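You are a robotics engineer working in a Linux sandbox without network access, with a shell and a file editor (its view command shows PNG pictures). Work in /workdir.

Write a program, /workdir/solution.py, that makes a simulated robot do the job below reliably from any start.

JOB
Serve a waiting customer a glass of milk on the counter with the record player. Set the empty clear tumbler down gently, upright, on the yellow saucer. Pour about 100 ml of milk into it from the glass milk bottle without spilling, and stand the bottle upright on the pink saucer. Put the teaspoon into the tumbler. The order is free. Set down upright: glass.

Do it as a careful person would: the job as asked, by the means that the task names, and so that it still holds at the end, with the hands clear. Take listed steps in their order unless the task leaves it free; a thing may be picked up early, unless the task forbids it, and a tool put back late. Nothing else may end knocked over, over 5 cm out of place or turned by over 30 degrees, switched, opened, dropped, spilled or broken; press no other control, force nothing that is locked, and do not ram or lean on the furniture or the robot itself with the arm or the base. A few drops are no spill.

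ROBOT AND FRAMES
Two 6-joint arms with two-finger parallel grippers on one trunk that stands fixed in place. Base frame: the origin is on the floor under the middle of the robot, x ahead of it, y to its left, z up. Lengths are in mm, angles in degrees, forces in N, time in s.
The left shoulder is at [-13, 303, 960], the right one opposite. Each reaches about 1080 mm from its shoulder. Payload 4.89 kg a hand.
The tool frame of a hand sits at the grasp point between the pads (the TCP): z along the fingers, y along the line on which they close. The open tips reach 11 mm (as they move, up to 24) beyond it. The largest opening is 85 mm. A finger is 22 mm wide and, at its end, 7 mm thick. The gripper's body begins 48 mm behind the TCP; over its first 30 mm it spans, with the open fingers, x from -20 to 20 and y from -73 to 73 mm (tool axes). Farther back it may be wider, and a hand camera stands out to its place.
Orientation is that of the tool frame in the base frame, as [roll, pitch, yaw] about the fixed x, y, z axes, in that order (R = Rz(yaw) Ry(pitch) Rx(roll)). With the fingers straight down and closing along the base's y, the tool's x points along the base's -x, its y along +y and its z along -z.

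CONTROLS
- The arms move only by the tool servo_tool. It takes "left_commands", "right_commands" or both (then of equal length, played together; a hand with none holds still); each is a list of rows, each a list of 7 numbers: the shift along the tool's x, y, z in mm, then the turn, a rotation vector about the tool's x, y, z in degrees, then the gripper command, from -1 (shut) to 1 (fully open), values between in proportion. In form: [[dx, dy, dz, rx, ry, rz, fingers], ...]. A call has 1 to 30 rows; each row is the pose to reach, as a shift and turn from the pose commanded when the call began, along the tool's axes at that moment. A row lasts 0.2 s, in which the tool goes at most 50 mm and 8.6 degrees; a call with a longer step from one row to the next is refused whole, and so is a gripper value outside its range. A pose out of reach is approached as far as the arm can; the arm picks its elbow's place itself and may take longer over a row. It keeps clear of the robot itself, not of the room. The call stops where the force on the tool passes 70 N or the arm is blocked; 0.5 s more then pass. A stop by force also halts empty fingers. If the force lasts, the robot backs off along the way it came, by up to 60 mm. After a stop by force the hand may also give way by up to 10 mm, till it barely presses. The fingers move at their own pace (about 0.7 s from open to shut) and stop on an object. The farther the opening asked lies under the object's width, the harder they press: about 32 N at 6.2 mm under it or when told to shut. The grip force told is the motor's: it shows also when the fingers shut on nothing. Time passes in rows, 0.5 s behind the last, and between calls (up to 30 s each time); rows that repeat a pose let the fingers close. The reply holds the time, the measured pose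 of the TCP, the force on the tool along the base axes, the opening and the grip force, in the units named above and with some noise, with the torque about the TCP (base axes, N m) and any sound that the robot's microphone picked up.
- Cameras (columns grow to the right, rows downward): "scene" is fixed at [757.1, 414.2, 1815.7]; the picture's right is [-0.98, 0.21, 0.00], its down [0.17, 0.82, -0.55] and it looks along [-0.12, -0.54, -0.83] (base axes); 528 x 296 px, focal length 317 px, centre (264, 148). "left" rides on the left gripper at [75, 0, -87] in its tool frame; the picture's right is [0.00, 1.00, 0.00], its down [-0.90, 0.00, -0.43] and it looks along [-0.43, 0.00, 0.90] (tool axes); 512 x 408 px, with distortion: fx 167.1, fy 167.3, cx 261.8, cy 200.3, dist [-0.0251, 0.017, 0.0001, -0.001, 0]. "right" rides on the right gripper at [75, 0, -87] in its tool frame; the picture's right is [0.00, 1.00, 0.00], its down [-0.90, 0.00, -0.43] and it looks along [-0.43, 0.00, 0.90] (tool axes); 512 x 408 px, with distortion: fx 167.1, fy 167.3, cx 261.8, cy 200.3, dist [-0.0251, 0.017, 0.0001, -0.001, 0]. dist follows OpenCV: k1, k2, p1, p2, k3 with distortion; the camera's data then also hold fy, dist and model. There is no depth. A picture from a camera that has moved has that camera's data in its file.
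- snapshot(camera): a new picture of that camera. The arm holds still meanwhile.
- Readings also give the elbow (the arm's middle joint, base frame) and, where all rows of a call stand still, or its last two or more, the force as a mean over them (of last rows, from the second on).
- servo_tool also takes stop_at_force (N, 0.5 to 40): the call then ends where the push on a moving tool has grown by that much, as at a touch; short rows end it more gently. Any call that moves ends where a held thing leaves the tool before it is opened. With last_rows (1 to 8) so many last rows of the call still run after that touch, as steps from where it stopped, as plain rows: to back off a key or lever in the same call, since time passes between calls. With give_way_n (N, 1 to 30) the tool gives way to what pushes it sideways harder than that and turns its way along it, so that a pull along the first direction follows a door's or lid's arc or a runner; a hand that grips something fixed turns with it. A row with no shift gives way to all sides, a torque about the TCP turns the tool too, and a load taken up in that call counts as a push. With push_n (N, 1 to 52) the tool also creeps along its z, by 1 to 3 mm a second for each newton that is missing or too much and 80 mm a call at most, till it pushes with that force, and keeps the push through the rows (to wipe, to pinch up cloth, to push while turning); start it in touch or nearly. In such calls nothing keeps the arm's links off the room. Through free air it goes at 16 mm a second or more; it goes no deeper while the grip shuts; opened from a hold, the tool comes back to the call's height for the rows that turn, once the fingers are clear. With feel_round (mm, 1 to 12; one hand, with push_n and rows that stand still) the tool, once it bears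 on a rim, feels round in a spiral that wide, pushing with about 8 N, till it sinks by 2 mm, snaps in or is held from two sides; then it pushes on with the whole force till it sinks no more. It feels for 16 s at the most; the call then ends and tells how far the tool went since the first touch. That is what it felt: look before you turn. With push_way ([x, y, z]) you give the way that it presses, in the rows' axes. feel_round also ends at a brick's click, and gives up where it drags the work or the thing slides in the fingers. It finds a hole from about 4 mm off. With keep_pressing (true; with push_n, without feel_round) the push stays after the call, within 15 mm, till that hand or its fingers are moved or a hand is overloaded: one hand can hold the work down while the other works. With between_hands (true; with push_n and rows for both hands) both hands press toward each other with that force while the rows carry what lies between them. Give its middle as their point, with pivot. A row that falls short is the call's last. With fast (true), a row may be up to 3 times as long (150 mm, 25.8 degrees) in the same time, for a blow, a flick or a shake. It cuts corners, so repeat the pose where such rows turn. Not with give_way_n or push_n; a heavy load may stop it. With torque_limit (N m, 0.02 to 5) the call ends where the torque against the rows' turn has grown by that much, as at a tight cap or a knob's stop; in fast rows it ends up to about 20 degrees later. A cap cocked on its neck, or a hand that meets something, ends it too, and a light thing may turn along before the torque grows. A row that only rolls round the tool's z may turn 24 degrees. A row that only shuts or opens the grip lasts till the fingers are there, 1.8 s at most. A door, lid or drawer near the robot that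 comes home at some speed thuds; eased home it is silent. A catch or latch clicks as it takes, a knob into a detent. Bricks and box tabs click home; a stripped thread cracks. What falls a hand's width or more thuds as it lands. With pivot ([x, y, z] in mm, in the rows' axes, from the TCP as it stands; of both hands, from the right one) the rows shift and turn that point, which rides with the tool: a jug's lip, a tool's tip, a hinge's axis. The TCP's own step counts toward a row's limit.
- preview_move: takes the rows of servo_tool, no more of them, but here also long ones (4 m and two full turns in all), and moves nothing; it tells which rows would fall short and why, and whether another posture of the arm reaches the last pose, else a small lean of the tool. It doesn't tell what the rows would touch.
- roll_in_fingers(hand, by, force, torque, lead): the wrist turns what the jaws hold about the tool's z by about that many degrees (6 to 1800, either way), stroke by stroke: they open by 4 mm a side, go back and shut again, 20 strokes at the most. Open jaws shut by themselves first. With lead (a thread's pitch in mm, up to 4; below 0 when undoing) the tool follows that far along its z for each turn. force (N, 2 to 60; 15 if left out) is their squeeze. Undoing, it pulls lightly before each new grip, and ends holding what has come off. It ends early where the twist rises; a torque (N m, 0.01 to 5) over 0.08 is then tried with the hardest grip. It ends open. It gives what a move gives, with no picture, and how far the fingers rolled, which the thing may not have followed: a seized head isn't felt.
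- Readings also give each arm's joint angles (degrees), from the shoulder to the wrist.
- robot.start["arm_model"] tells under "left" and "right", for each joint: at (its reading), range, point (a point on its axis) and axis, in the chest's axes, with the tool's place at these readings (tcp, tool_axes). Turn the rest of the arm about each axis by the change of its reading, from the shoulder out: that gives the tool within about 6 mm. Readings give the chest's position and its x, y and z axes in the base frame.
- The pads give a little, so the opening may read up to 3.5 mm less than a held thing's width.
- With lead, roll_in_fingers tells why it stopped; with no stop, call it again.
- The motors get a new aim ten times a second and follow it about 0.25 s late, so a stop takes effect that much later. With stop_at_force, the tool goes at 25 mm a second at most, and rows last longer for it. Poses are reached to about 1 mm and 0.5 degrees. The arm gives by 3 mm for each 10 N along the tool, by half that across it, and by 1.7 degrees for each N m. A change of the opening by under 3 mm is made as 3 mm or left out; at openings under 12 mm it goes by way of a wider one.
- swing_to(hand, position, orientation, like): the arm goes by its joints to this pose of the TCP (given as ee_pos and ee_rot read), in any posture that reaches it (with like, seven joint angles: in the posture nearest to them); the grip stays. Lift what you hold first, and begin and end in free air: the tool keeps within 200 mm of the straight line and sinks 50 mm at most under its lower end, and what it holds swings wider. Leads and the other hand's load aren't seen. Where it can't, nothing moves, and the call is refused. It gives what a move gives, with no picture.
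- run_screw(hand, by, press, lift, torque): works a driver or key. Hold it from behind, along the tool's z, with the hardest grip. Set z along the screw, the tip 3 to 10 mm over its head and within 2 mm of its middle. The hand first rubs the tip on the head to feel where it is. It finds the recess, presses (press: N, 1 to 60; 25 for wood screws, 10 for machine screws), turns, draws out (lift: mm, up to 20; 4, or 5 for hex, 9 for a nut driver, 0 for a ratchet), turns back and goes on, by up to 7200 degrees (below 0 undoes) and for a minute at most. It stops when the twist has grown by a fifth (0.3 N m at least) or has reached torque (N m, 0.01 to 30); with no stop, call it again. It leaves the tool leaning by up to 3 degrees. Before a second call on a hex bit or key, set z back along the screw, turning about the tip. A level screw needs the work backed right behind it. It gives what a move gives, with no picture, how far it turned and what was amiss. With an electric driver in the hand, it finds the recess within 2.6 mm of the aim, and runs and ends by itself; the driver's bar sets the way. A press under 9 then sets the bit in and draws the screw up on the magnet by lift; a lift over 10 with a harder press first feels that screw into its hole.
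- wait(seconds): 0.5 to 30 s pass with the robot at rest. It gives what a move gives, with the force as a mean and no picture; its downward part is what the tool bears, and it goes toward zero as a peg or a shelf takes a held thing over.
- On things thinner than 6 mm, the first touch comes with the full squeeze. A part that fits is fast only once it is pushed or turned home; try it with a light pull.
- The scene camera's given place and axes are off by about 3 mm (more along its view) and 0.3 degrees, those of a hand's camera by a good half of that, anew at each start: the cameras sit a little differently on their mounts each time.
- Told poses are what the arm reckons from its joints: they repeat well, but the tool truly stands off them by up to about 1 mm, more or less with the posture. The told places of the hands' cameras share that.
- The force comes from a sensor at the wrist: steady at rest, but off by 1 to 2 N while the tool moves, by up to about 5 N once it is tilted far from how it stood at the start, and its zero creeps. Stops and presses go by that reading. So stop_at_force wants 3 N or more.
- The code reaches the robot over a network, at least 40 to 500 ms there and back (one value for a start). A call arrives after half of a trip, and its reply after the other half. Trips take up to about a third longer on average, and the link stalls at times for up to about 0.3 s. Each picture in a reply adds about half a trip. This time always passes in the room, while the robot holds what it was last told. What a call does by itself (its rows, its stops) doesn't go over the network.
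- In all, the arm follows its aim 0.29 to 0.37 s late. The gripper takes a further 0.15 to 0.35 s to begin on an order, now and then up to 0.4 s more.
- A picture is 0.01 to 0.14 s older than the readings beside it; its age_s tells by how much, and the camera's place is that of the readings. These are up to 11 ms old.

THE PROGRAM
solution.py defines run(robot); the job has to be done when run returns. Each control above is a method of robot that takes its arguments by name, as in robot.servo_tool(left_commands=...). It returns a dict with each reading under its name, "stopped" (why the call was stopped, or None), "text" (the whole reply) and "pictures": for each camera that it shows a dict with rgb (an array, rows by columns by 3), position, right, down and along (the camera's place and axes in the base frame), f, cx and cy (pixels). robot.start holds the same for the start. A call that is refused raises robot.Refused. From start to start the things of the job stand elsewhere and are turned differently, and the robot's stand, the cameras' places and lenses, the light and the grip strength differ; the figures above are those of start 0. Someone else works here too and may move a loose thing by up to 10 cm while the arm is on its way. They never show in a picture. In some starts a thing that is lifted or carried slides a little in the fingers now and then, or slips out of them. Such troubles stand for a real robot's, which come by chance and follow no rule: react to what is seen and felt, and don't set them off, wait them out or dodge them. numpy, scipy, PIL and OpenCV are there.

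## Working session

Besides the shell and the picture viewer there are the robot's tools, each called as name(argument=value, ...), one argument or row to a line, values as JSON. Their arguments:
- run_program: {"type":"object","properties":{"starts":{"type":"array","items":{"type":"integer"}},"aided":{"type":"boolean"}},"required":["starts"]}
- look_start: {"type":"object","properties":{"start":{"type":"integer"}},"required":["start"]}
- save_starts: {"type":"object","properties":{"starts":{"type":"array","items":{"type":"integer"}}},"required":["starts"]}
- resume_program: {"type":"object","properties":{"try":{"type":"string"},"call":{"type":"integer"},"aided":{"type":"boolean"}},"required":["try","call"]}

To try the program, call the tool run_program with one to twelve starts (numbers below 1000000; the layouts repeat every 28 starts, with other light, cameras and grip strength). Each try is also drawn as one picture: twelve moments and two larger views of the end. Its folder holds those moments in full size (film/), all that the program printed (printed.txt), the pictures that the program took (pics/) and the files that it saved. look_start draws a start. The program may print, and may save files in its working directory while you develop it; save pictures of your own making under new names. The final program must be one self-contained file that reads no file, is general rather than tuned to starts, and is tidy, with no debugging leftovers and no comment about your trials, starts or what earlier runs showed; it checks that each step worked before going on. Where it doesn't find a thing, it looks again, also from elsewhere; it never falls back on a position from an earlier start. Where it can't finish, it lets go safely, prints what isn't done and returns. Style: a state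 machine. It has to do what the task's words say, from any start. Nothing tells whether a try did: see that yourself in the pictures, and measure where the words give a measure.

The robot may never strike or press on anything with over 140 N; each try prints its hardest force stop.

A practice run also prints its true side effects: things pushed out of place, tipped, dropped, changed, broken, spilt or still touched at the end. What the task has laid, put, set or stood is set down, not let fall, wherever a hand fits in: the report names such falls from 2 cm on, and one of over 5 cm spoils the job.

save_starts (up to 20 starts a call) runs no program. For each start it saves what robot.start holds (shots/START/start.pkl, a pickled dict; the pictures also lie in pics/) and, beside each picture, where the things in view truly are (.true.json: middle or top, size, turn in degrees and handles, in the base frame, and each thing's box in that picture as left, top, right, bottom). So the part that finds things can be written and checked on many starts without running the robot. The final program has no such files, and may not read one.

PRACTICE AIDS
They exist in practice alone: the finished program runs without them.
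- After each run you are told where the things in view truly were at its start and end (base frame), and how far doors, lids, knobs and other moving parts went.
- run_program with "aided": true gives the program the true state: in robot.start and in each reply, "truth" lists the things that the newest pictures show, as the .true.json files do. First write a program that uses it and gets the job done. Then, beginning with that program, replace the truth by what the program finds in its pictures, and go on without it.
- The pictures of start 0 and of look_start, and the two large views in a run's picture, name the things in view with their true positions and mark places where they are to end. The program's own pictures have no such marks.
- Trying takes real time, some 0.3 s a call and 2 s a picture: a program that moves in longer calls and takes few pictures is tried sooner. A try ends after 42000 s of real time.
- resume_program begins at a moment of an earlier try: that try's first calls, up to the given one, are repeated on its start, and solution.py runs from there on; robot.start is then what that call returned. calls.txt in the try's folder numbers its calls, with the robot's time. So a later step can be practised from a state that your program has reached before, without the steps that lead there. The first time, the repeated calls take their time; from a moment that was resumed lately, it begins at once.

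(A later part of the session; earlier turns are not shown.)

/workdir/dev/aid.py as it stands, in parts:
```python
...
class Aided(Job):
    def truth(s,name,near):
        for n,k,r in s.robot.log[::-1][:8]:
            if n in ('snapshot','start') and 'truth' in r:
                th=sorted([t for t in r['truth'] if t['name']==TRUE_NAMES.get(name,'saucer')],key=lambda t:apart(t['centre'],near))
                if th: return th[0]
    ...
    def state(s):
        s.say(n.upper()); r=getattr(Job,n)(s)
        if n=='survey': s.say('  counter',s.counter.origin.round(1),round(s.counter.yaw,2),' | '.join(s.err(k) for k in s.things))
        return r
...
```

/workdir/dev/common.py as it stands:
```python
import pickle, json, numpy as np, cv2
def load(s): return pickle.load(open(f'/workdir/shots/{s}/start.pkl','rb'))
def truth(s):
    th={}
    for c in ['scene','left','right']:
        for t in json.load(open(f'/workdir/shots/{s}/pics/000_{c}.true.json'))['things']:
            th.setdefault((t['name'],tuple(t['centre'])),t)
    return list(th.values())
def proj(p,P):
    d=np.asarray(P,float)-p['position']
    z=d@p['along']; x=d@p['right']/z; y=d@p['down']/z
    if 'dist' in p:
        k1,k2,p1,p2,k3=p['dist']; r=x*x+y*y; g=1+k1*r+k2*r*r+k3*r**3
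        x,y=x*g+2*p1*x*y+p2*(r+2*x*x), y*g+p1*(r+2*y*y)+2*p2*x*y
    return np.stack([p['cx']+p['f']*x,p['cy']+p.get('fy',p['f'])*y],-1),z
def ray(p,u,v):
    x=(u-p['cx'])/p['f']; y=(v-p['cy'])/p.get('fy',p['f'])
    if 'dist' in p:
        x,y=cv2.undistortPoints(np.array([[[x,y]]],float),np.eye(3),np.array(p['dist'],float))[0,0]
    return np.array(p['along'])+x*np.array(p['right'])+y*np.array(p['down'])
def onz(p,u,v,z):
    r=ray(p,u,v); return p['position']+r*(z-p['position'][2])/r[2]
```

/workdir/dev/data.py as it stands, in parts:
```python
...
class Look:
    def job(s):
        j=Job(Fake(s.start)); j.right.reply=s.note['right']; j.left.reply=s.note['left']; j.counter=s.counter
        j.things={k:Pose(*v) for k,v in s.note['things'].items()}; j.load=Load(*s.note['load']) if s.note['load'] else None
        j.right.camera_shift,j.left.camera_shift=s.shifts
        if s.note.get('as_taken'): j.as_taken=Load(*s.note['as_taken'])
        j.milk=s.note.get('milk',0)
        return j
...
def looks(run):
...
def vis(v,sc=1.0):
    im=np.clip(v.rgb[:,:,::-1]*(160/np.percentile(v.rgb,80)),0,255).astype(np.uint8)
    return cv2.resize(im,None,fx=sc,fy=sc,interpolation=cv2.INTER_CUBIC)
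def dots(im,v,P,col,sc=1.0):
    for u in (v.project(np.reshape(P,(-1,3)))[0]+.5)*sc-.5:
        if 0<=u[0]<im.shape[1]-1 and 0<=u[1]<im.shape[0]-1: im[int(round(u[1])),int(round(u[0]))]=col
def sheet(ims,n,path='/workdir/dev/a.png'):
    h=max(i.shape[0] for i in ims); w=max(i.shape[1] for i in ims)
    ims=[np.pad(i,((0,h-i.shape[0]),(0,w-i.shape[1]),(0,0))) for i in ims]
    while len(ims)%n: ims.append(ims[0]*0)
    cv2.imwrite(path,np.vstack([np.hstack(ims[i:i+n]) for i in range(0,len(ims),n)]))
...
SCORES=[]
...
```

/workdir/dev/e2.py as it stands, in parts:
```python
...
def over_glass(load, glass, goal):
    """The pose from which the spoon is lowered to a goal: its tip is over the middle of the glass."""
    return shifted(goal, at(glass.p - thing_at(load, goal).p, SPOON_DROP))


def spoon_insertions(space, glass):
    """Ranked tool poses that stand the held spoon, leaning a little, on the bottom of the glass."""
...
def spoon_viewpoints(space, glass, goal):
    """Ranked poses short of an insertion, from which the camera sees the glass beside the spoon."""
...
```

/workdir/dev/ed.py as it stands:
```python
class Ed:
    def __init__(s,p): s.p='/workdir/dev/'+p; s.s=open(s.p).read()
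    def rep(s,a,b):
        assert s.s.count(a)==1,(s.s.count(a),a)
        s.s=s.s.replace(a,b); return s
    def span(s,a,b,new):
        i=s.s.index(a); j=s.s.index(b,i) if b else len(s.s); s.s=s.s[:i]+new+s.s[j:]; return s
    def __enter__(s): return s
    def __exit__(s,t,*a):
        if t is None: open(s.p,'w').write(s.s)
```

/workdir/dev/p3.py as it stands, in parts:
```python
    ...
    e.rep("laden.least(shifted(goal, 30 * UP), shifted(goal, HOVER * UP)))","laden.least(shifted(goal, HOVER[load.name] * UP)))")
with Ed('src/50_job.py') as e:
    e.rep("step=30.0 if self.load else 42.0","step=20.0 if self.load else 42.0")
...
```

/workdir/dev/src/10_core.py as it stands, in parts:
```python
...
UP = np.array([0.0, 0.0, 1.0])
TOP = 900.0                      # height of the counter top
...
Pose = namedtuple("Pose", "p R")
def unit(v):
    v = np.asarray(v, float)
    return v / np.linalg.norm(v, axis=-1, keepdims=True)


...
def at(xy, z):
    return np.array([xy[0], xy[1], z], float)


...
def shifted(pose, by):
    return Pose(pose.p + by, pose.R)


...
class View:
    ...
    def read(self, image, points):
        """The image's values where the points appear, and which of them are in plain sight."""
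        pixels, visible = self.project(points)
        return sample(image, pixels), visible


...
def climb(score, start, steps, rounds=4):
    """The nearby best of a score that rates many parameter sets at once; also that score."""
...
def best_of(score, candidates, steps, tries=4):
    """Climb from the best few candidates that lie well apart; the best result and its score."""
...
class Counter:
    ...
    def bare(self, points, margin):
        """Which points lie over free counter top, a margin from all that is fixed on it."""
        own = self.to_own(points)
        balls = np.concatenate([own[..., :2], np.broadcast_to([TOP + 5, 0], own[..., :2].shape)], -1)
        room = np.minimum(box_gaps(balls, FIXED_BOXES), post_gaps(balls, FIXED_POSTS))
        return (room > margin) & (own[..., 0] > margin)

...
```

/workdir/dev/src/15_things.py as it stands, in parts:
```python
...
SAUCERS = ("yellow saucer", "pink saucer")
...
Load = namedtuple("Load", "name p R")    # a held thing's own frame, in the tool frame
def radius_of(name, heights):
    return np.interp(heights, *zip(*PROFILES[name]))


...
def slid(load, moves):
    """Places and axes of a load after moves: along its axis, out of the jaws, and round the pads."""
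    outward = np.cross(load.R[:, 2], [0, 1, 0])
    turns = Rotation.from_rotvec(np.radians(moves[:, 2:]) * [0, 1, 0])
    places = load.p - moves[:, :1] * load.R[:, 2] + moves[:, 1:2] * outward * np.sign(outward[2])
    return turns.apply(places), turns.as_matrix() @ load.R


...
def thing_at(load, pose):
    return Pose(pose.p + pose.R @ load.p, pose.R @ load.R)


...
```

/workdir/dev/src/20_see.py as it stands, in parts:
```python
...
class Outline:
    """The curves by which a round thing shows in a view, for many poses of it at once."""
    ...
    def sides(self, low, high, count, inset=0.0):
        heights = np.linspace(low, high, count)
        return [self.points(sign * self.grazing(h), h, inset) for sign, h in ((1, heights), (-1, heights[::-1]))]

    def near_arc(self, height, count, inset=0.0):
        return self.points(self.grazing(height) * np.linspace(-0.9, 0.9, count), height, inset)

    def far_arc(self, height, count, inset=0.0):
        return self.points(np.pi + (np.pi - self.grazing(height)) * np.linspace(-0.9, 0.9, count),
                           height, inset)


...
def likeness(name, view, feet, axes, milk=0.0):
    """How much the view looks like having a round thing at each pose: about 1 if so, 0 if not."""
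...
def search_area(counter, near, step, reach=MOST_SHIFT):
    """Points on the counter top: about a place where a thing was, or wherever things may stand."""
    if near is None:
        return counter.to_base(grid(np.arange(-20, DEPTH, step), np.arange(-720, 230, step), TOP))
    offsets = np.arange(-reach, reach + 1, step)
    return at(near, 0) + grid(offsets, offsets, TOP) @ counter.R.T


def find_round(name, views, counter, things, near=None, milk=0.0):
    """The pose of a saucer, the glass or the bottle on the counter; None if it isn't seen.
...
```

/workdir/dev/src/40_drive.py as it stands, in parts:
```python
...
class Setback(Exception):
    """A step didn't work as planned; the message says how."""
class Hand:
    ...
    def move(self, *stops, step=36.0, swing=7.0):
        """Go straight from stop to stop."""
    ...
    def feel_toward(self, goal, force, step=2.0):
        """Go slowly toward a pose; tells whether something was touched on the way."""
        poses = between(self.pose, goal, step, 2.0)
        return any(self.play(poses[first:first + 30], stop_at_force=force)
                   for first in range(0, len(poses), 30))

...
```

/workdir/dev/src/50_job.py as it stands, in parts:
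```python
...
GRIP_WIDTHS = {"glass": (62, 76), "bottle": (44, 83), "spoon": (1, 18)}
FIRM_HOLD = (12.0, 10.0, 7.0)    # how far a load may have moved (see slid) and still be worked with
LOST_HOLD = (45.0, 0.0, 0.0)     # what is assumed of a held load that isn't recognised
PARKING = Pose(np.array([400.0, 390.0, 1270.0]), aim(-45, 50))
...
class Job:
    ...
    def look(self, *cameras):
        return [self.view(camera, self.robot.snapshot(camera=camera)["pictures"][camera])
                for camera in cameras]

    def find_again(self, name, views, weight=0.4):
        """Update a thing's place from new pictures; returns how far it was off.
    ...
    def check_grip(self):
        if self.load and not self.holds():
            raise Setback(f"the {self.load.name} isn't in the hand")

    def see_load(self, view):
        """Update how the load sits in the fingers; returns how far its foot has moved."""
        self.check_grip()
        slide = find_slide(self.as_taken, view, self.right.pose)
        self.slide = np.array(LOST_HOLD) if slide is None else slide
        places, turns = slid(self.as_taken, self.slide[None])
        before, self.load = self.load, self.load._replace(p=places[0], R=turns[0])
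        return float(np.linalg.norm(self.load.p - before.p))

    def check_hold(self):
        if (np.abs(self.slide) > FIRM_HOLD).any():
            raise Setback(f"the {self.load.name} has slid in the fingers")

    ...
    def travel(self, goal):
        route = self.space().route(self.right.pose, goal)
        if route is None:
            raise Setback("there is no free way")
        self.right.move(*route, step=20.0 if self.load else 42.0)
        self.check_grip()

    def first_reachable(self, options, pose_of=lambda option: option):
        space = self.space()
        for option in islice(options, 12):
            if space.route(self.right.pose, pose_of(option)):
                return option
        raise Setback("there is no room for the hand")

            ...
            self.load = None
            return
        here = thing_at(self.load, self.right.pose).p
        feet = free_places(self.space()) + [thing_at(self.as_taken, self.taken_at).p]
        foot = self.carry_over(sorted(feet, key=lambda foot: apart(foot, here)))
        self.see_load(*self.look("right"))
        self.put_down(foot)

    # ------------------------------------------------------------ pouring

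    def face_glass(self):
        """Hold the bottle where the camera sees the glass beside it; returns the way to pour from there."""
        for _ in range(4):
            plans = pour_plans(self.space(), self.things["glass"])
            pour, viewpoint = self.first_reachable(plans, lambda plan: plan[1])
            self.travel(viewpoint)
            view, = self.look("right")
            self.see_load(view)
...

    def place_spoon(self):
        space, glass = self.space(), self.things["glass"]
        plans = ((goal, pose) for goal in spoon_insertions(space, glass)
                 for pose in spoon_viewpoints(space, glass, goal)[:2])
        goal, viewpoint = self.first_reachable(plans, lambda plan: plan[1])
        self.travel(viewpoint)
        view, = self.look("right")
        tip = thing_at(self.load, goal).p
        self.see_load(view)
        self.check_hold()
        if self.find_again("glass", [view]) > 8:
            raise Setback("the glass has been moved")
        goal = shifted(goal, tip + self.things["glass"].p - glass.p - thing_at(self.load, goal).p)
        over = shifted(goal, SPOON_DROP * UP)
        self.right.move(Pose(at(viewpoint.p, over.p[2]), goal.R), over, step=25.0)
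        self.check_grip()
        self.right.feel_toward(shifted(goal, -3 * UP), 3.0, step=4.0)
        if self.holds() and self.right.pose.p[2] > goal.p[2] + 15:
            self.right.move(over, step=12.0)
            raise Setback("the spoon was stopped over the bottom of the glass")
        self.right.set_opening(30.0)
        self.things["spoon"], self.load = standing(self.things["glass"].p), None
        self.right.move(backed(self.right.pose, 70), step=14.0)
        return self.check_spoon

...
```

```bash
cd /workdir/dev; cat fake.py; cat t_wrap.py
```

```text
# kinematic stand-in for the robot: tests planner and state machine without pictures
import sys,time,glob,pickle,traceback,warnings; warnings.simplefilter("ignore")
from common import truth
for f in sorted(glob.glob('/workdir/dev/src/*.py')): exec(compile(open(f).read(),f,'exec'))
np.set_printoptions(precision=1,suppress=True,linewidth=200)
OFF={2:(50,0),3:(0,-50),4:(50,0),6:(0,50),11:(0,50),12:(50,-50),16:(0,-50),19:(50,0),21:(0,-50),22:(0,-50),23:(0,50),24:(0,-50),26:(50,-50),27:(50,0)}
def true_counter(s):
    s%=28
    if s==20: o=turn(UP,-45)@[560,370,0]; return Counter(o[0],o[1],-45)
    a=OFF.get(s,(0,0)); return Counter(560+a[0],70+a[1],0)
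def true_things(s):
    th=truth(s%28); c=true_counter(s); g=lambda n:[t for t in th if t['name']==n]
    sa=sorted(g('saucer'),key=lambda t:c.to_own(t['centre'])[1]); sp=g('teaspoon')[0]; S=lambda t:standing(at(t['centre'],TOP))
    return {'glass':S(g('glass')[0]),'bottle':S(g('milk bottle')[0]),'yellow saucer':S(sa[0]),'pink saucer':S(sa[-1]),'spoon':lying(sp['centre'],sp['yaw']+180)}
class World:
    Refused=KeyError
    def __init__(w,s,seed):
        w.rng=np.random.default_rng(seed*100+s); w.c=true_counter(s); w.th=true_things(s); st=pickle.load(open(f'/workdir/shots/{s%28}/start.pkl','rb'))
        w.P={h:Pose(np.array(st[h+'_ee_pos'],float),Rotation.from_euler('xyz',st[h+'_ee_rot'],degrees=True).as_matrix()) for h in('left','right')}
        w.post=1; w.open=85.; w.load=None; w.t=0; w.bottle=w.rng.uniform(250,330); w.milk=0; w.ev=[]; w.spoon_in=False; w.pics=0; w.worst=(99,'')
        w.mover=w.rng.choice(list(w.th)) if seed and w.rng.random()<.6 else None; w.slides=(w.rng.random()<.5)*2 if seed else 0
        w.start=w.reply(None); w.start['pictures']={k:None for k in('left','right','scene')}
    def reply(w,stop):
        r={'stopped':stop,'clock':w.t,'text':''}
        for h,P in w.P.items():
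            r[h+'_ee_pos']=P.p; r[h+'_ee_rot']=Rotation.from_matrix(P.R).as_euler('xyz',degrees=True); r[h+'_grip_width']=w.open if h=='right' else 85; r[h+'_joint angles']=[0,0,0,0,0,90*(w.post if h=='right' else 1),0]
        return r
    def move_thing(w,n):
        for _ in range(200):
            d=w.rng.uniform(60,100)*heading(w.rng.uniform(0,360)); T=shifted(w.th[n],d); ps=np.array(posts_of(n,T)); b=np.c_[ps[:,:2],np.full(len(ps),TOP+5),ps[:,2]]
            others=np.array([p for k,t in w.th.items() if k!=n for p in posts_of(k,t)],float)
            if all(w.c.bare(x[:3],x[3]+8) for x in b) and post_gaps(b,others).min()>10: w.th[n]=T; w.ev.append(f'moved {n} {d[:2]}'); return
    def servo_tool(w,left_commands=None,right_commands=None,stop_at_force=None):
        h='left' if left_commands else 'right'; rows=np.array(left_commands or right_commands); O=w.P[h]; assert len(rows)<=30; w.t+=.7
        for row in rows:
            N=Pose(O.p+O.R@row[:3],O.R@Rotation.from_rotvec(row[3:6],degrees=True).as_matrix()); P=w.P[h]; w.t+=.2
            assert np.linalg.norm(N.p-P.p)<=50 and Rotation.from_matrix(P.R.T@N.R).magnitude()<=np.radians(8.6)
            if h=='left': w.P[h]=N; continue
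            st=[f.name for f in traceback.extract_stack()[-6:-2]]
            if not solve_arm('right',*N,w.post)[1]: w.ev.append(f'UNREACHABLE {st}')
            if stop_at_force and N.p[2]<P.p[2]:
                if w.load and w.load.name!='spoon':
                    f=thing_at(w.load,N).p
                    if f[2]<resting(w.load.name,f[None,:2],w.th)[0][0,2]: return w.reply('touch')
                elif N.R[2,2]<-.99 and N.p[2]<TOP+23.5: return w.reply('touch')
            w.P[h]=N; want=(row[6]+1)*42.5
            if w.load and want>w.open+3:
                T=thing_at(w.load,N); n=w.load.name; w.load=None
                if n=='spoon' and apart(T.p,w.th['glass'].p)<25: w.spoon_in=True
                elif n=='spoon': w.th[n]=lying(middle_of(T),bearing(T.R[:,2]))
                else: f,a=resting(n,T.p[None,:2],w.th); w.th[n]=standing(f[0],a[0])
            if not w.load:
                if want==0 and w.open>0:
                    for n in('glass','bottle','spoon'):
                        if n in w.th:
                            L=holding(n,w.th[n],N); s=-L.p@L.R[:,2]
                            if np.linalg.norm(L.p+s*L.R[:,2])<22 and 0<s<180: w.load=centred(L); del w.th[n]; want=9 if n=='spoon' else 2*float(radius_of(n,s))-1
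                w.open=want
            if w.mover in w.th and np.linalg.norm(w.th[w.mover].p+45*UP-N.p)<170: w.move_thing(w.mover); w.mover=None
            if w.load and w.slides and w.load.name!='spoon' and not stop_at_force and w.rng.random()<.012 and thing_at(w.load,N).R[2,2]>.5:
                w.slides-=1; m=np.array([[min(w.rng.uniform(5,25 if w.load.name=='glass' else 45),max(0,thing_at(w.load,N).p[2]-TOP-15)),0,w.rng.normal()*3]]); p,R=slid(w.load,m); w.load=Load(w.load.name,p[0],R[0]); w.ev.append(f'slide {w.load.name} {m[0]} in {st[-3:]}')
            if w.load and w.load.name=='bottle':
                T=thing_at(w.load,N); k=kept_at(max(5,np.degrees(np.arccos(min(1,T.R[2,2])))))
                if k<w.bottle: w.milk+=w.bottle-k; w.bottle=k
            if not stop_at_force and not {'put_down','take','place_spoon'}&set(st[-3:]) and 'tip' not in st:
                r=Space(w.c,w.th,'right',w.post,w.open,w.load).room([N])[0]; w.worst=min(w.worst,(round(r,1),str(st[-3:])))
        return w.reply(None)
    def swing_to(w,hand,position,like,orientation):
        w.P[hand]=Pose(np.array(position),Rotation.from_euler('xyz',orientation,degrees=True).as_matrix()); w.post=1 if like[5]>0 else -1; w.t+=4; return w.reply(None)
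    def wait(w,seconds): w.t+=seconds; return w.reply(None)
W=None
def _round(name,views,counter,things,near=None,milk=0): return shifted(W.th[name],W.rng.normal(size=3)*[1,1,0]) if name in W.th else None
def _slide(load,view,pose):
    r=least_squares(lambda m:np.r_[slid(load,m[None])[0][0]-W.load.p,50*(slid(load,m[None])[1][0][:,2]-W.load.R[:,2])],[0,0,0.]); return r.x+W.rng.normal(size=3)*.7
from scipy.optimize import least_squares
find_round=_round; find_spoon=lambda v,c,near=None:W.th.get('spoon'); find_slide=_slide; handle_shows=lambda v,g:W.spoon_in
milk_in=lambda n,v,t:((W.bottle+W.rng.normal()*15)*(W.rng.random()<.8) if n=='bottle' else W.milk*(W.milk>15)) or None
milk_edge=lambda n,v,f,a,lv:.3*np.exp(-((ml_up_to('glass',lv)-W.milk+EBB_ML)/8)**2)
find_counter=lambda v:W.c; refine_counter=lambda v,c,a,b:c; camera_shift=lambda v,p:np.zeros(3)
Job.view=lambda s,c,p:None
def _look(s,*c): W.pics+=len(c); return [None]*len(c)
Job.look=_look
def one(s,seed):
    global W,print
    W=World(s,seed); j=Job(W); out=[]; t=time.time(); print=lambda *a:out.append(' '.join(map(str,a)))
    tip=j.tip; j.tip=lambda pour,*a:(out.append('pour %d/%d hid %.2f'%(pour.yaw,pour.side,j.space().hidden(j.right.pose,j.things['glass']))),tip(pour,*a))
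    take=j.take; j.take=lambda n,p:(out.append(p.__name__[:-7]),take(n,p))
    fa=j.find_again; j.find_again=lambda n,v,**k:(out.append('sp hid %.2f'%j.space().hidden(j.right.pose,j.things['glass'])) if j.load and j.load.name=='spoon' and j.space().hidden(j.right.pose,j.things['glass'])>.1 else 0,fa(n,v,**k))[1]
    try: j.run()
    except Exception: out.append(traceback.format_exc())
    del print
    ok=not j.not_done() and W.spoon_in
    print(s,seed,'OK ' if ok else 'FAIL','t%d p%d cpu%d'%(W.t,W.pics,time.time()-t),'ml %.0f'%W.milk,W.worst if W.worst[0]<3 else W.worst[0],'|',' / '.join(o for o in out if not o.startswith('Served')),'|',*W.ev[:4],flush=True)
    return j
if __name__=='__main__':
    for seed in eval(sys.argv[1]):
        for s in eval(sys.argv[2]): one(s,seed)
import fake
g=vars(fake); exec(open('logwrap.py').read(),g); exec(open('aid.py').read(),g)
fake.W=fake.World(8,1); fake.W.start['truth']=[{'name':n,'centre':[700,0,900],'tilt':0} for n in('glass','milk bottle','teaspoon','saucer')]
fake.Logged.save=lambda s:None
fake.Aided.truth=lambda s,n,p:fake.W.start['truth'][0]
fake.run(fake.W)
```

```bash
cd /workdir/dev; export OMP_NUM_THREADS=1 OPENBLAS_NUM_THREADS=1; python e2.py; cat > e3.py <<'E'
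from ed import Ed
with Ed('src/50_job.py') as e:
    e.rep('''FIRM_HOLD = (12.0, 10.0, 7.0)    # how far a load may have moved (see slid) and still be worked with
''','''# How far a load may have moved in the fingers (see slid) and still be worked with.
FIRM_HOLD = {"glass": (12, 10, 7), "bottle": (12, 10, 7), "spoon": (30, 10, 75)}
''')
    e.rep('''(np.abs(self.slide) > FIRM_HOLD).any()''','''(np.abs(self.slide) > FIRM_HOLD[self.load.name]).any()''')
    e.span('''    def place_spoon(self):''','''        self.check_grip()
        self.right.feel_toward(shifted(goal, -3''','''    def place_spoon(self):
        goal = self.show_spoon_the_glass()
        over = over_glass(self.load, self.things["glass"], goal)
        self.right.move(Pose(at(self.right.pose.p, over.p[2]), goal.R), over, step=25.0)
''')
    e.rep('''    # ------------------------------------------------------------ pouring
''','''    def face_with_spoon(self):
        """Hold the spoon where the camera sees the glass beside it; returns the pose that stands it inside."""
        for _ in range(4):
            space, glass = self.space(), self.things["glass"]
            plans = ((goal, pose) for goal in spoon_insertions(space, glass)
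                     for pose in spoon_viewpoints(space, glass, goal)[:2])
            goal, viewpoint = self.first_reachable(plans, lambda plan: plan[1])
            self.travel(viewpoint)
            view, = self.look("right")
            tip = thing_at(self.load, goal).p - glass.p
            moved = self.see_load(view)
            self.check_hold()
            if self.find_again("glass", [view]) > 8:
                raise Setback("the glass has been moved")
            if moved < 12:
                return shifted(goal, self.things["glass"].p + tip - thing_at(self.load, goal).p)
        raise Setback("the spoon doesn't keep still in the fingers")

    # ------------------------------------------------------------ pouring
''')
    e.rep('show_spoon_the_glass','face_with_spoon')
E
python e3.py; sed -n '/def place_spoon/,/def check_spoon/p' src/50_job.py
python - <<'E'
import re
s=open('/workdir/dev/fake.py').read()
if 'SWIVEL' not in s:
    s=s.replace("""del w.th[n]; want=9 if n=='spoon' else 2*float(radius_of(n,s))-1
""","""del w.th[n]; want=9 if n=='spoon' else 2*float(radius_of(n,s))-1
                            if w.load and n=='spoon' and w.load.name==n and SWIVEL: p,R=slid(w.load,np.array([[0,0,SWIVEL]])); w.load=Load(n,p[0],R[0])
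""").replace("W=None\n","W=None\nimport os; SWIVEL=float(os.environ.get('SWIVEL',0))\n")
    open('/workdir/dev/fake.py','w').write(s)
E
(python fake.py "[0]" "range(0,28,2)" > f1.txt &  SWIVEL=-35 python fake.py "[0]" "range(1,28,2)" > f2.txt; wait); cat f1.txt f2.txt | cut -c1-250
```

```text
    def place_spoon(self):
        goal = self.face_with_spoon()
        over = over_glass(self.load, self.things["glass"], goal)
        self.right.move(Pose(at(self.right.pose.p, over.p[2]), goal.R), over, step=25.0)
        self.check_grip()
        self.right.feel_toward(shifted(goal, -3 * UP), 3.0, step=4.0)
        if self.holds() and self.right.pose.p[2] > goal.p[2] + 15:
            self.right.move(over, step=12.0)
            raise Setback("the spoon was stopped over the bottom of the glass")
        self.right.set_opening(30.0)
        self.things["spoon"], self.load = standing(self.things["glass"].p), None
        self.right.move(backed(self.right.pose, 70), step=14.0)
        return self.check_spoon

    def check_spoon(self):
0 0 OK  t166 p42 cpu3 ml 99 18.9 | glass / body / pour 23/1 hid 0.00 / spoon |
2 0 OK  t167 p43 cpu3 ml 100 19.7 | glass / body / pour 17/1 hid 0.00 / spoon |
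4 0 OK  t261 p85 cpu3 ml 100 18.0 | glass / body / pour 13/1 hid 0.04 / pour 13/1 hid 0.04 / pour 13/1 hid 0.00 / spoon |
6 0 OK  t164 p44 cpu2 ml 100 20.2 | glass / body / pour 23/1 hid 0.00 / spoon |
8 0 OK  t194 p53 cpu3 ml 100 6.0 | glass / neck / body / pour 12/1 hid 0.04 / spoon |
10 0 OK  t163 p42 cpu2 ml 100 19.5 | glass / body / pour 19/1 hid 0.04 / spoon |
12 0 OK  t160 p42 cpu2 ml 100 14.7 | glass / body / pour 11/1 hid 0.04 / spoon |
14 0 OK  t162 p41 cpu3 ml 99 12.8 | glass / body / pour 22/1 hid 0.00 / spoon |
16 0 OK  t262 p87 cpu3 ml 100 19.6 | glass / body / pour 12/1 hid 0.00 / pour 12/1 hid 0.00 / pour 12/1 hid 0.04 / spoon |
18 0 OK  t169 p43 cpu2 ml 100 20.1 | glass / body / pour 15/1 hid 0.00 / spoon |
20 0 OK  t167 p43 cpu2 ml 100 12.5 | glass / body / pour -12/1 hid 0.08 / spoon |
22 0 OK  t154 p39 cpu2 ml 100 18.7 | glass / body / pour 0/-1 hid 0.00 / spoon |
24 0 OK  t163 p42 cpu2 ml 101 18.6 | glass / body / pour 19/1 hid 0.00 / spoon |
26 0 OK  t259 p89 cpu3 ml 100 16.8 | glass / body / pour 15/1 hid 0.00 / pour 15/1 hid 0.04 / pour 15/1 hid 0.04 / spoon |
1 0 OK  t171 p43 cpu2 ml 100 (np.float64(-5.7), "['take_spoon', 'rise_and_unwind', 'move']") | glass / body / pour 16/1 hid 0.04 / spoon |
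3 0 OK  t169 p43 cpu2 ml 100 (np.float64(-5.7), "['take_spoon', 'rise_and_unwind', 'move']") | glass / body / pour 20/1 hid 0.04 / spoon | UNREACHABLE ['<lambda>', 'take', 'feel_toward', '<genexpr>'] UNREACHABLE ['take_bottle', '<lambda>', 'take', 's
5 0 OK  t168 p41 cpu3 ml 99 (np.float64(-5.7), "['take_spoon', 'rise_and_unwind', 'move']") | glass / body / pour 10/-1 hid 0.00 / spoon |
7 0 OK  t163 p44 cpu2 ml 100 (np.float64(-5.7), "['take_spoon', 'rise_and_unwind', 'move']") | glass / body / pour 14/1 hid 0.08 / spoon |
9 0 OK  t162 p44 cpu2 ml 99 (np.float64(-5.7), "['take_spoon', 'rise_and_unwind', 'move']") | glass / body / pour 12/-1 hid 0.08 / spoon |
11 0 OK  t166 p43 cpu3 ml 100 (np.float64(-5.7), "['take_spoon', 'rise_and_unwind', 'move']") | glass / body / pour 26/1 hid 0.00 / spoon |
13 0 OK  t159 p42 cpu2 ml 100 (np.float64(-5.7), "['take_spoon', 'rise_and_unwind', 'move']") | glass / body / pour 16/1 hid 0.00 / spoon |
15 0 OK  t160 p42 cpu3 ml 100 (np.float64(-5.7), "['take_spoon', 'rise_and_unwind', 'move']") | glass / body / pour 25/1 hid 0.08 / spoon |
17 0 OK  t164 p43 cpu2 ml 100 (np.float64(-5.7), "['take_spoon', 'rise_and_unwind', 'move']") | glass / body / pour 17/1 hid 0.08 / spoon |
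19 0 OK  t164 p42 cpu2 ml 100 (np.float64(-5.7), "['take_spoon', 'rise_and_unwind', 'move']") | glass / body / pour 19/1 hid 0.00 / spoon |
21 0 OK  t164 p43 cpu2 ml 99 (np.float64(-5.7), "['take_spoon', 'rise_and_unwind', 'move']") | glass / body / pour 9/1 hid 0.04 / spoon |
23 0 OK  t168 p45 cpu2 ml 99 (np.float64(-5.7), "['take_spoon', 'rise_and_unwind', 'move']") | glass / body / pour 25/1 hid 0.00 / spoon |
25 0 OK  t165 p43 cpu2 ml 100 (np.float64(-5.7), "['take_spoon', 'rise_and_unwind', 'move']") | glass / body / pour 21/1 hid 0.00 / spoon |
27 0 OK  t163 p41 cpu2 ml 99 (np.float64(-5.7), "['take_spoon', 'rise_and_unwind', 'move']") | glass / body / pour 22/1 hid 0.00 / spoon |
```

```bash
cd /workdir/dev; export OMP_NUM_THREADS=1 OPENBLAS_NUM_THREADS=1; cat > t_fall.py <<'E'
from data import *
np.set_printoptions(precision=1,suppress=True,linewidth=200)
ls=looks('010_8')
print(ls[-1].truth['glass'])
groups=[];cur=[]
for l in ls:
    if l.state[0]=='survey':
        cur.append(l)
        if len(l.pics)==2: groups.append(cur); cur=[]
def fallen(poses):
    axes=Rotation.from_rotvec(np.radians(poses[:,2:])*UP).apply(unit([1,0,0.055]))
    return np.column_stack([poses[:,:2],np.full(len(poses),TOP+33.3)])-45*axes,axes
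for g in groups[1:4]:
    views=[v for l in g for v in l.views()]; c=g[0].counter
    def score(p):
        f,a=fallen(p); return sum(likeness('glass',v,f,a) for v in views)/np.sqrt(len(views))
    for step,ys in ((5,12),(6,15)):
        t=time.time()
        pl=search_area(c,None,step).reshape(-1,3); pl=pl[c.bare(pl,20),:2]
        yaws=np.arange(0,360,ys); cand=np.column_stack([np.repeat(pl,len(yaws),0),np.tile(yaws,len(pl))])
        b,s=best_of(score,cand,[step/2,step/2,ys/2],12)
        print(len(cand),b,round(s,2),'flipped',climb(score,b+[0,0,180],[2,2,4])[1].round(2),'%.0fs'%(time.time()-t),flush=True)
ims=[]
f,a=fallen(b[None])
for v in views:
    im=vis(v,1.2); sh=Outline('glass',v,f,a)
    for cv in [*sh.sides(8,84,7),sh.near_arc(90.5,11,1),sh.far_arc(90.5,11,1),sh.near_arc(0,7),sh.far_arc(6,7,2)]: dots(im,v,cv,(0,255,0),1.2)
    ims.append(im)
sheet(ims,3)
E
python t_fall.py
```

```text
{'name': 'glass', 'centre': [656.0, -140.0, 933.0], 'size': [72.0, 70.0, 90.0], 'yaw': 19.0, 'tilt': 87, 'foot_top_z': [881.0, 986.0]}
362880 [ 654.7 -140.3  112.5] 1.71 flipped 1.1 15s
208320 [ 654.8 -140.4  113.4] 1.71 flipped 1.1 8s
362880 [ 653.8 -140.9  112.5] 1.75 flipped 1.01 15s
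208320 [ 654.  -141.1  112.5] 1.75 flipped 1.02 8s
362880 [ 654.1 -140.9  112.5] 1.71 flipped 1.02 15s
208320 [ 654.  -140.8  112.5] 1.7 flipped 1.02 8s
```

View /workdir/dev/a.png

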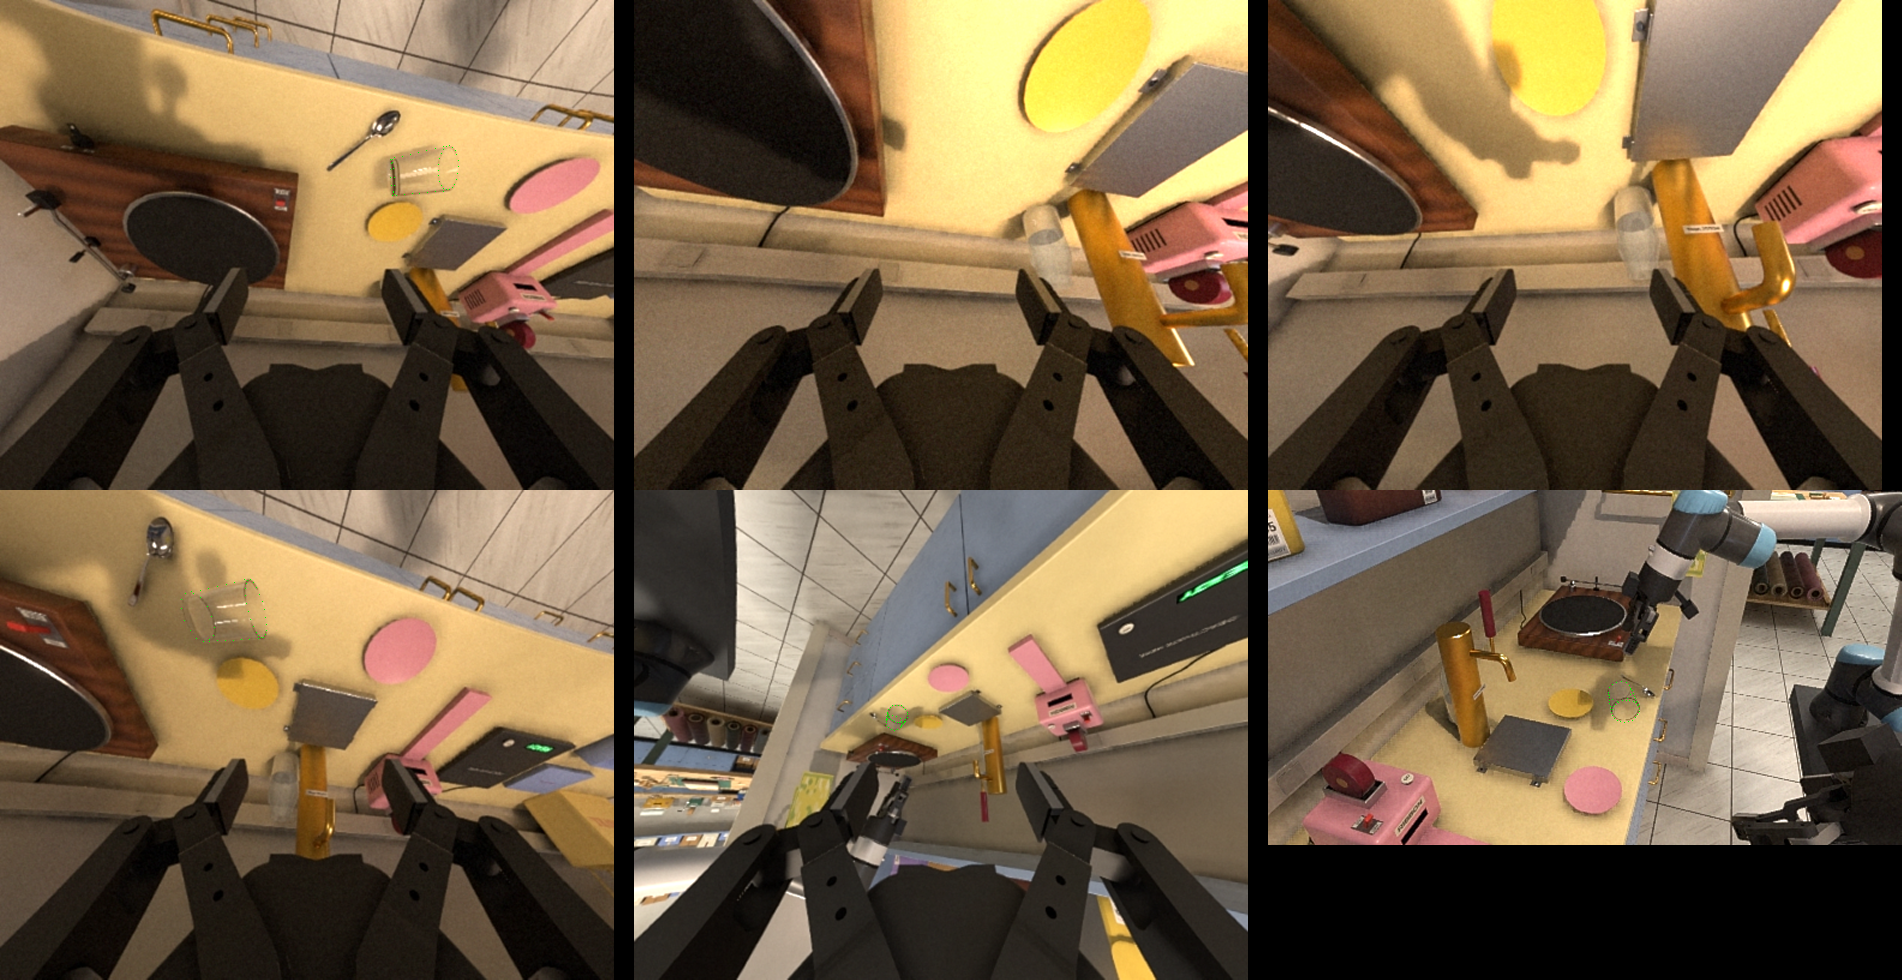

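```bash
cd /workdir/dev; export OMP_NUM_THREADS=1 OPENBLAS_NUM_THREADS=1; cat > t_fall2.py <<'E'
from data import *
np.set_printoptions(precision=1,suppress=True,linewidth=200)
def fallen(poses):
    axes=Rotation.from_rotvec(np.radians(poses[:,2:])*UP).apply(unit([1,0,0.055]))
    return np.column_stack([poses[:,:2],np.full(len(poses),TOP+33.3)])-45*axes,axes
for run in sys.argv[1:]:
    ls=looks(run); groups=[];cur=[]
    for l in ls:
        if l.state[0]=='survey':
            cur.append(l)
            if len(l.pics)==2: groups.append(cur); cur=[]
    for g in groups[:2]:
        views=[v for l in g for v in l.views()]; c=g[0].counter; j=g[-1].job()
        def score(p):
            f,a=fallen(p); return sum(likeness('glass',v,f,a) for v in views)/np.sqrt(len(views))
        step,ys=6,15
        pl=search_area(c,None,step).reshape(-1,3); pl=pl[c.bare(pl,20),:2]
        yaws=np.arange(0,360,ys); cand=np.column_stack([np.repeat(pl,len(yaws),0),np.tile(yaws,len(pl))])
        b,s=best_of(score,cand,[step/2,step/2,ys/2],12)
        th={k:g[-1].pose(k) for k in (*SAUCERS,'bottle')}
        find_round('glass',views,c,th,milk=j.milk)
        print(run,g[0].i,'fallen',b,round(s,2),'standing %.2f'%SCORES[-1],g[-1].truth['glass']['centre'],flush=True)
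E
(python t_fall2.py 012_13 012_15 012_16 012_17 012_19 012_20 011_10 011_11 011_12 > f1.txt & python t_fall2.py 012_21 012_23 012_24 012_25 012_26 012_27 011_22 011_6 011_9 > f2.txt; wait); cat f1.txt f2.txt
```

```text
012_13 5 fallen [ 936.4 -254.   137.8] 1.03 standing 1.32 [683.0, -265.0, 945.0]
012_15 5 fallen [ 801.  -111.5  308.4] 0.93 standing 2.26 [829.0, -266.0, 945.0]
012_16 5 fallen [1128.8 -552.2  120. ] 0.94 standing 2.03 [938.0, -303.0, 945.0]
012_16 147 fallen [ 728.6 -173.1  120. ] 0.94 standing 2.96 [719.0, -150.0, 950.0]
012_17 5 fallen [888.4 184.  180. ] 0.95 standing 2.28 [836.0, -192.0, 945.0]
012_17 144 fallen [891.4 185.9 180. ] 1.0 standing 2.17 [671.0, -95.0, 950.0]
012_19 5 fallen [1135.6 -363.1  185.6] 0.9 standing 2.62 [887.0, -192.0, 945.0]
012_20 5 fallen [ 723.2 -718.4  227.8] 1.06 standing 1.93 [763.0, -671.0, 945.0]
011_10 5 fallen [1023.  -297.5  266.2] 0.96 standing 2.03 [855.0, -140.0, 945.0]
011_11 5 fallen [ 999.  -173.6   16.9] 1.04 standing 2.05 [998.0, -178.0, 945.0]
012_21 5 fallen [1089.4 -313.4  127.5] 1.04 standing 2.45 [793.0, -338.0, 945.0]
012_23 5 fallen [1112.2 -317.2  120. ] 0.84 standing 2.15 [793.0, -165.0, 945.0]
012_24 5 fallen [1048.5 -338.9  125.6] 0.95 standing 1.88 [730.0, -227.0, 945.0]
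012_24 145 fallen [1106.2 -416.5  116.2] 0.96 standing 1.81 [642.0, -91.0, 950.0]
012_25 5 fallen [ 993.  -124.2  133.1] 1.08 standing 2.07 [765.0, -236.0, 945.0]
012_26 5 fallen [ 952.6 -115.4  227.8] 0.95 standing 1.59 [923.0, -102.0, 945.0]
012_27 5 fallen [1026.5 -108.5  233.4] 0.93 standing 2.84 [877.0, -183.0, 945.0]
011_22 5 fallen [ 938.6 -265.8   15. ] 0.98 standing 2.24 [930.0, -270.0, 945.0]
011_6 5 fallen [1044.  -238.1  235.3] 0.94 standing 2.57 [809.0, -121.0, 945.0]
011_9 5 fallen [1029.8 -294.9  261.6] 1.09 standing 2.56 [803.0, -158.0, 945.0]Traceback (most recent call last):
  File "/workdir/dev/t_fall2.py", line 21, in <module>
    find_round('glass',views,c,th,milk=j.milk)
    ~~~~~~~~~~^^^^^^^^^^^^^^^^^^^^^^^^^^^^^^^^
  File "<string>", line 125, in find_round
  File "<string>", line 329, in best_of
  File "<string>", line 117, in score
  File "<string>", line 44, in resting
AttributeError: 'NoneType' object has no attribute 'p'
```

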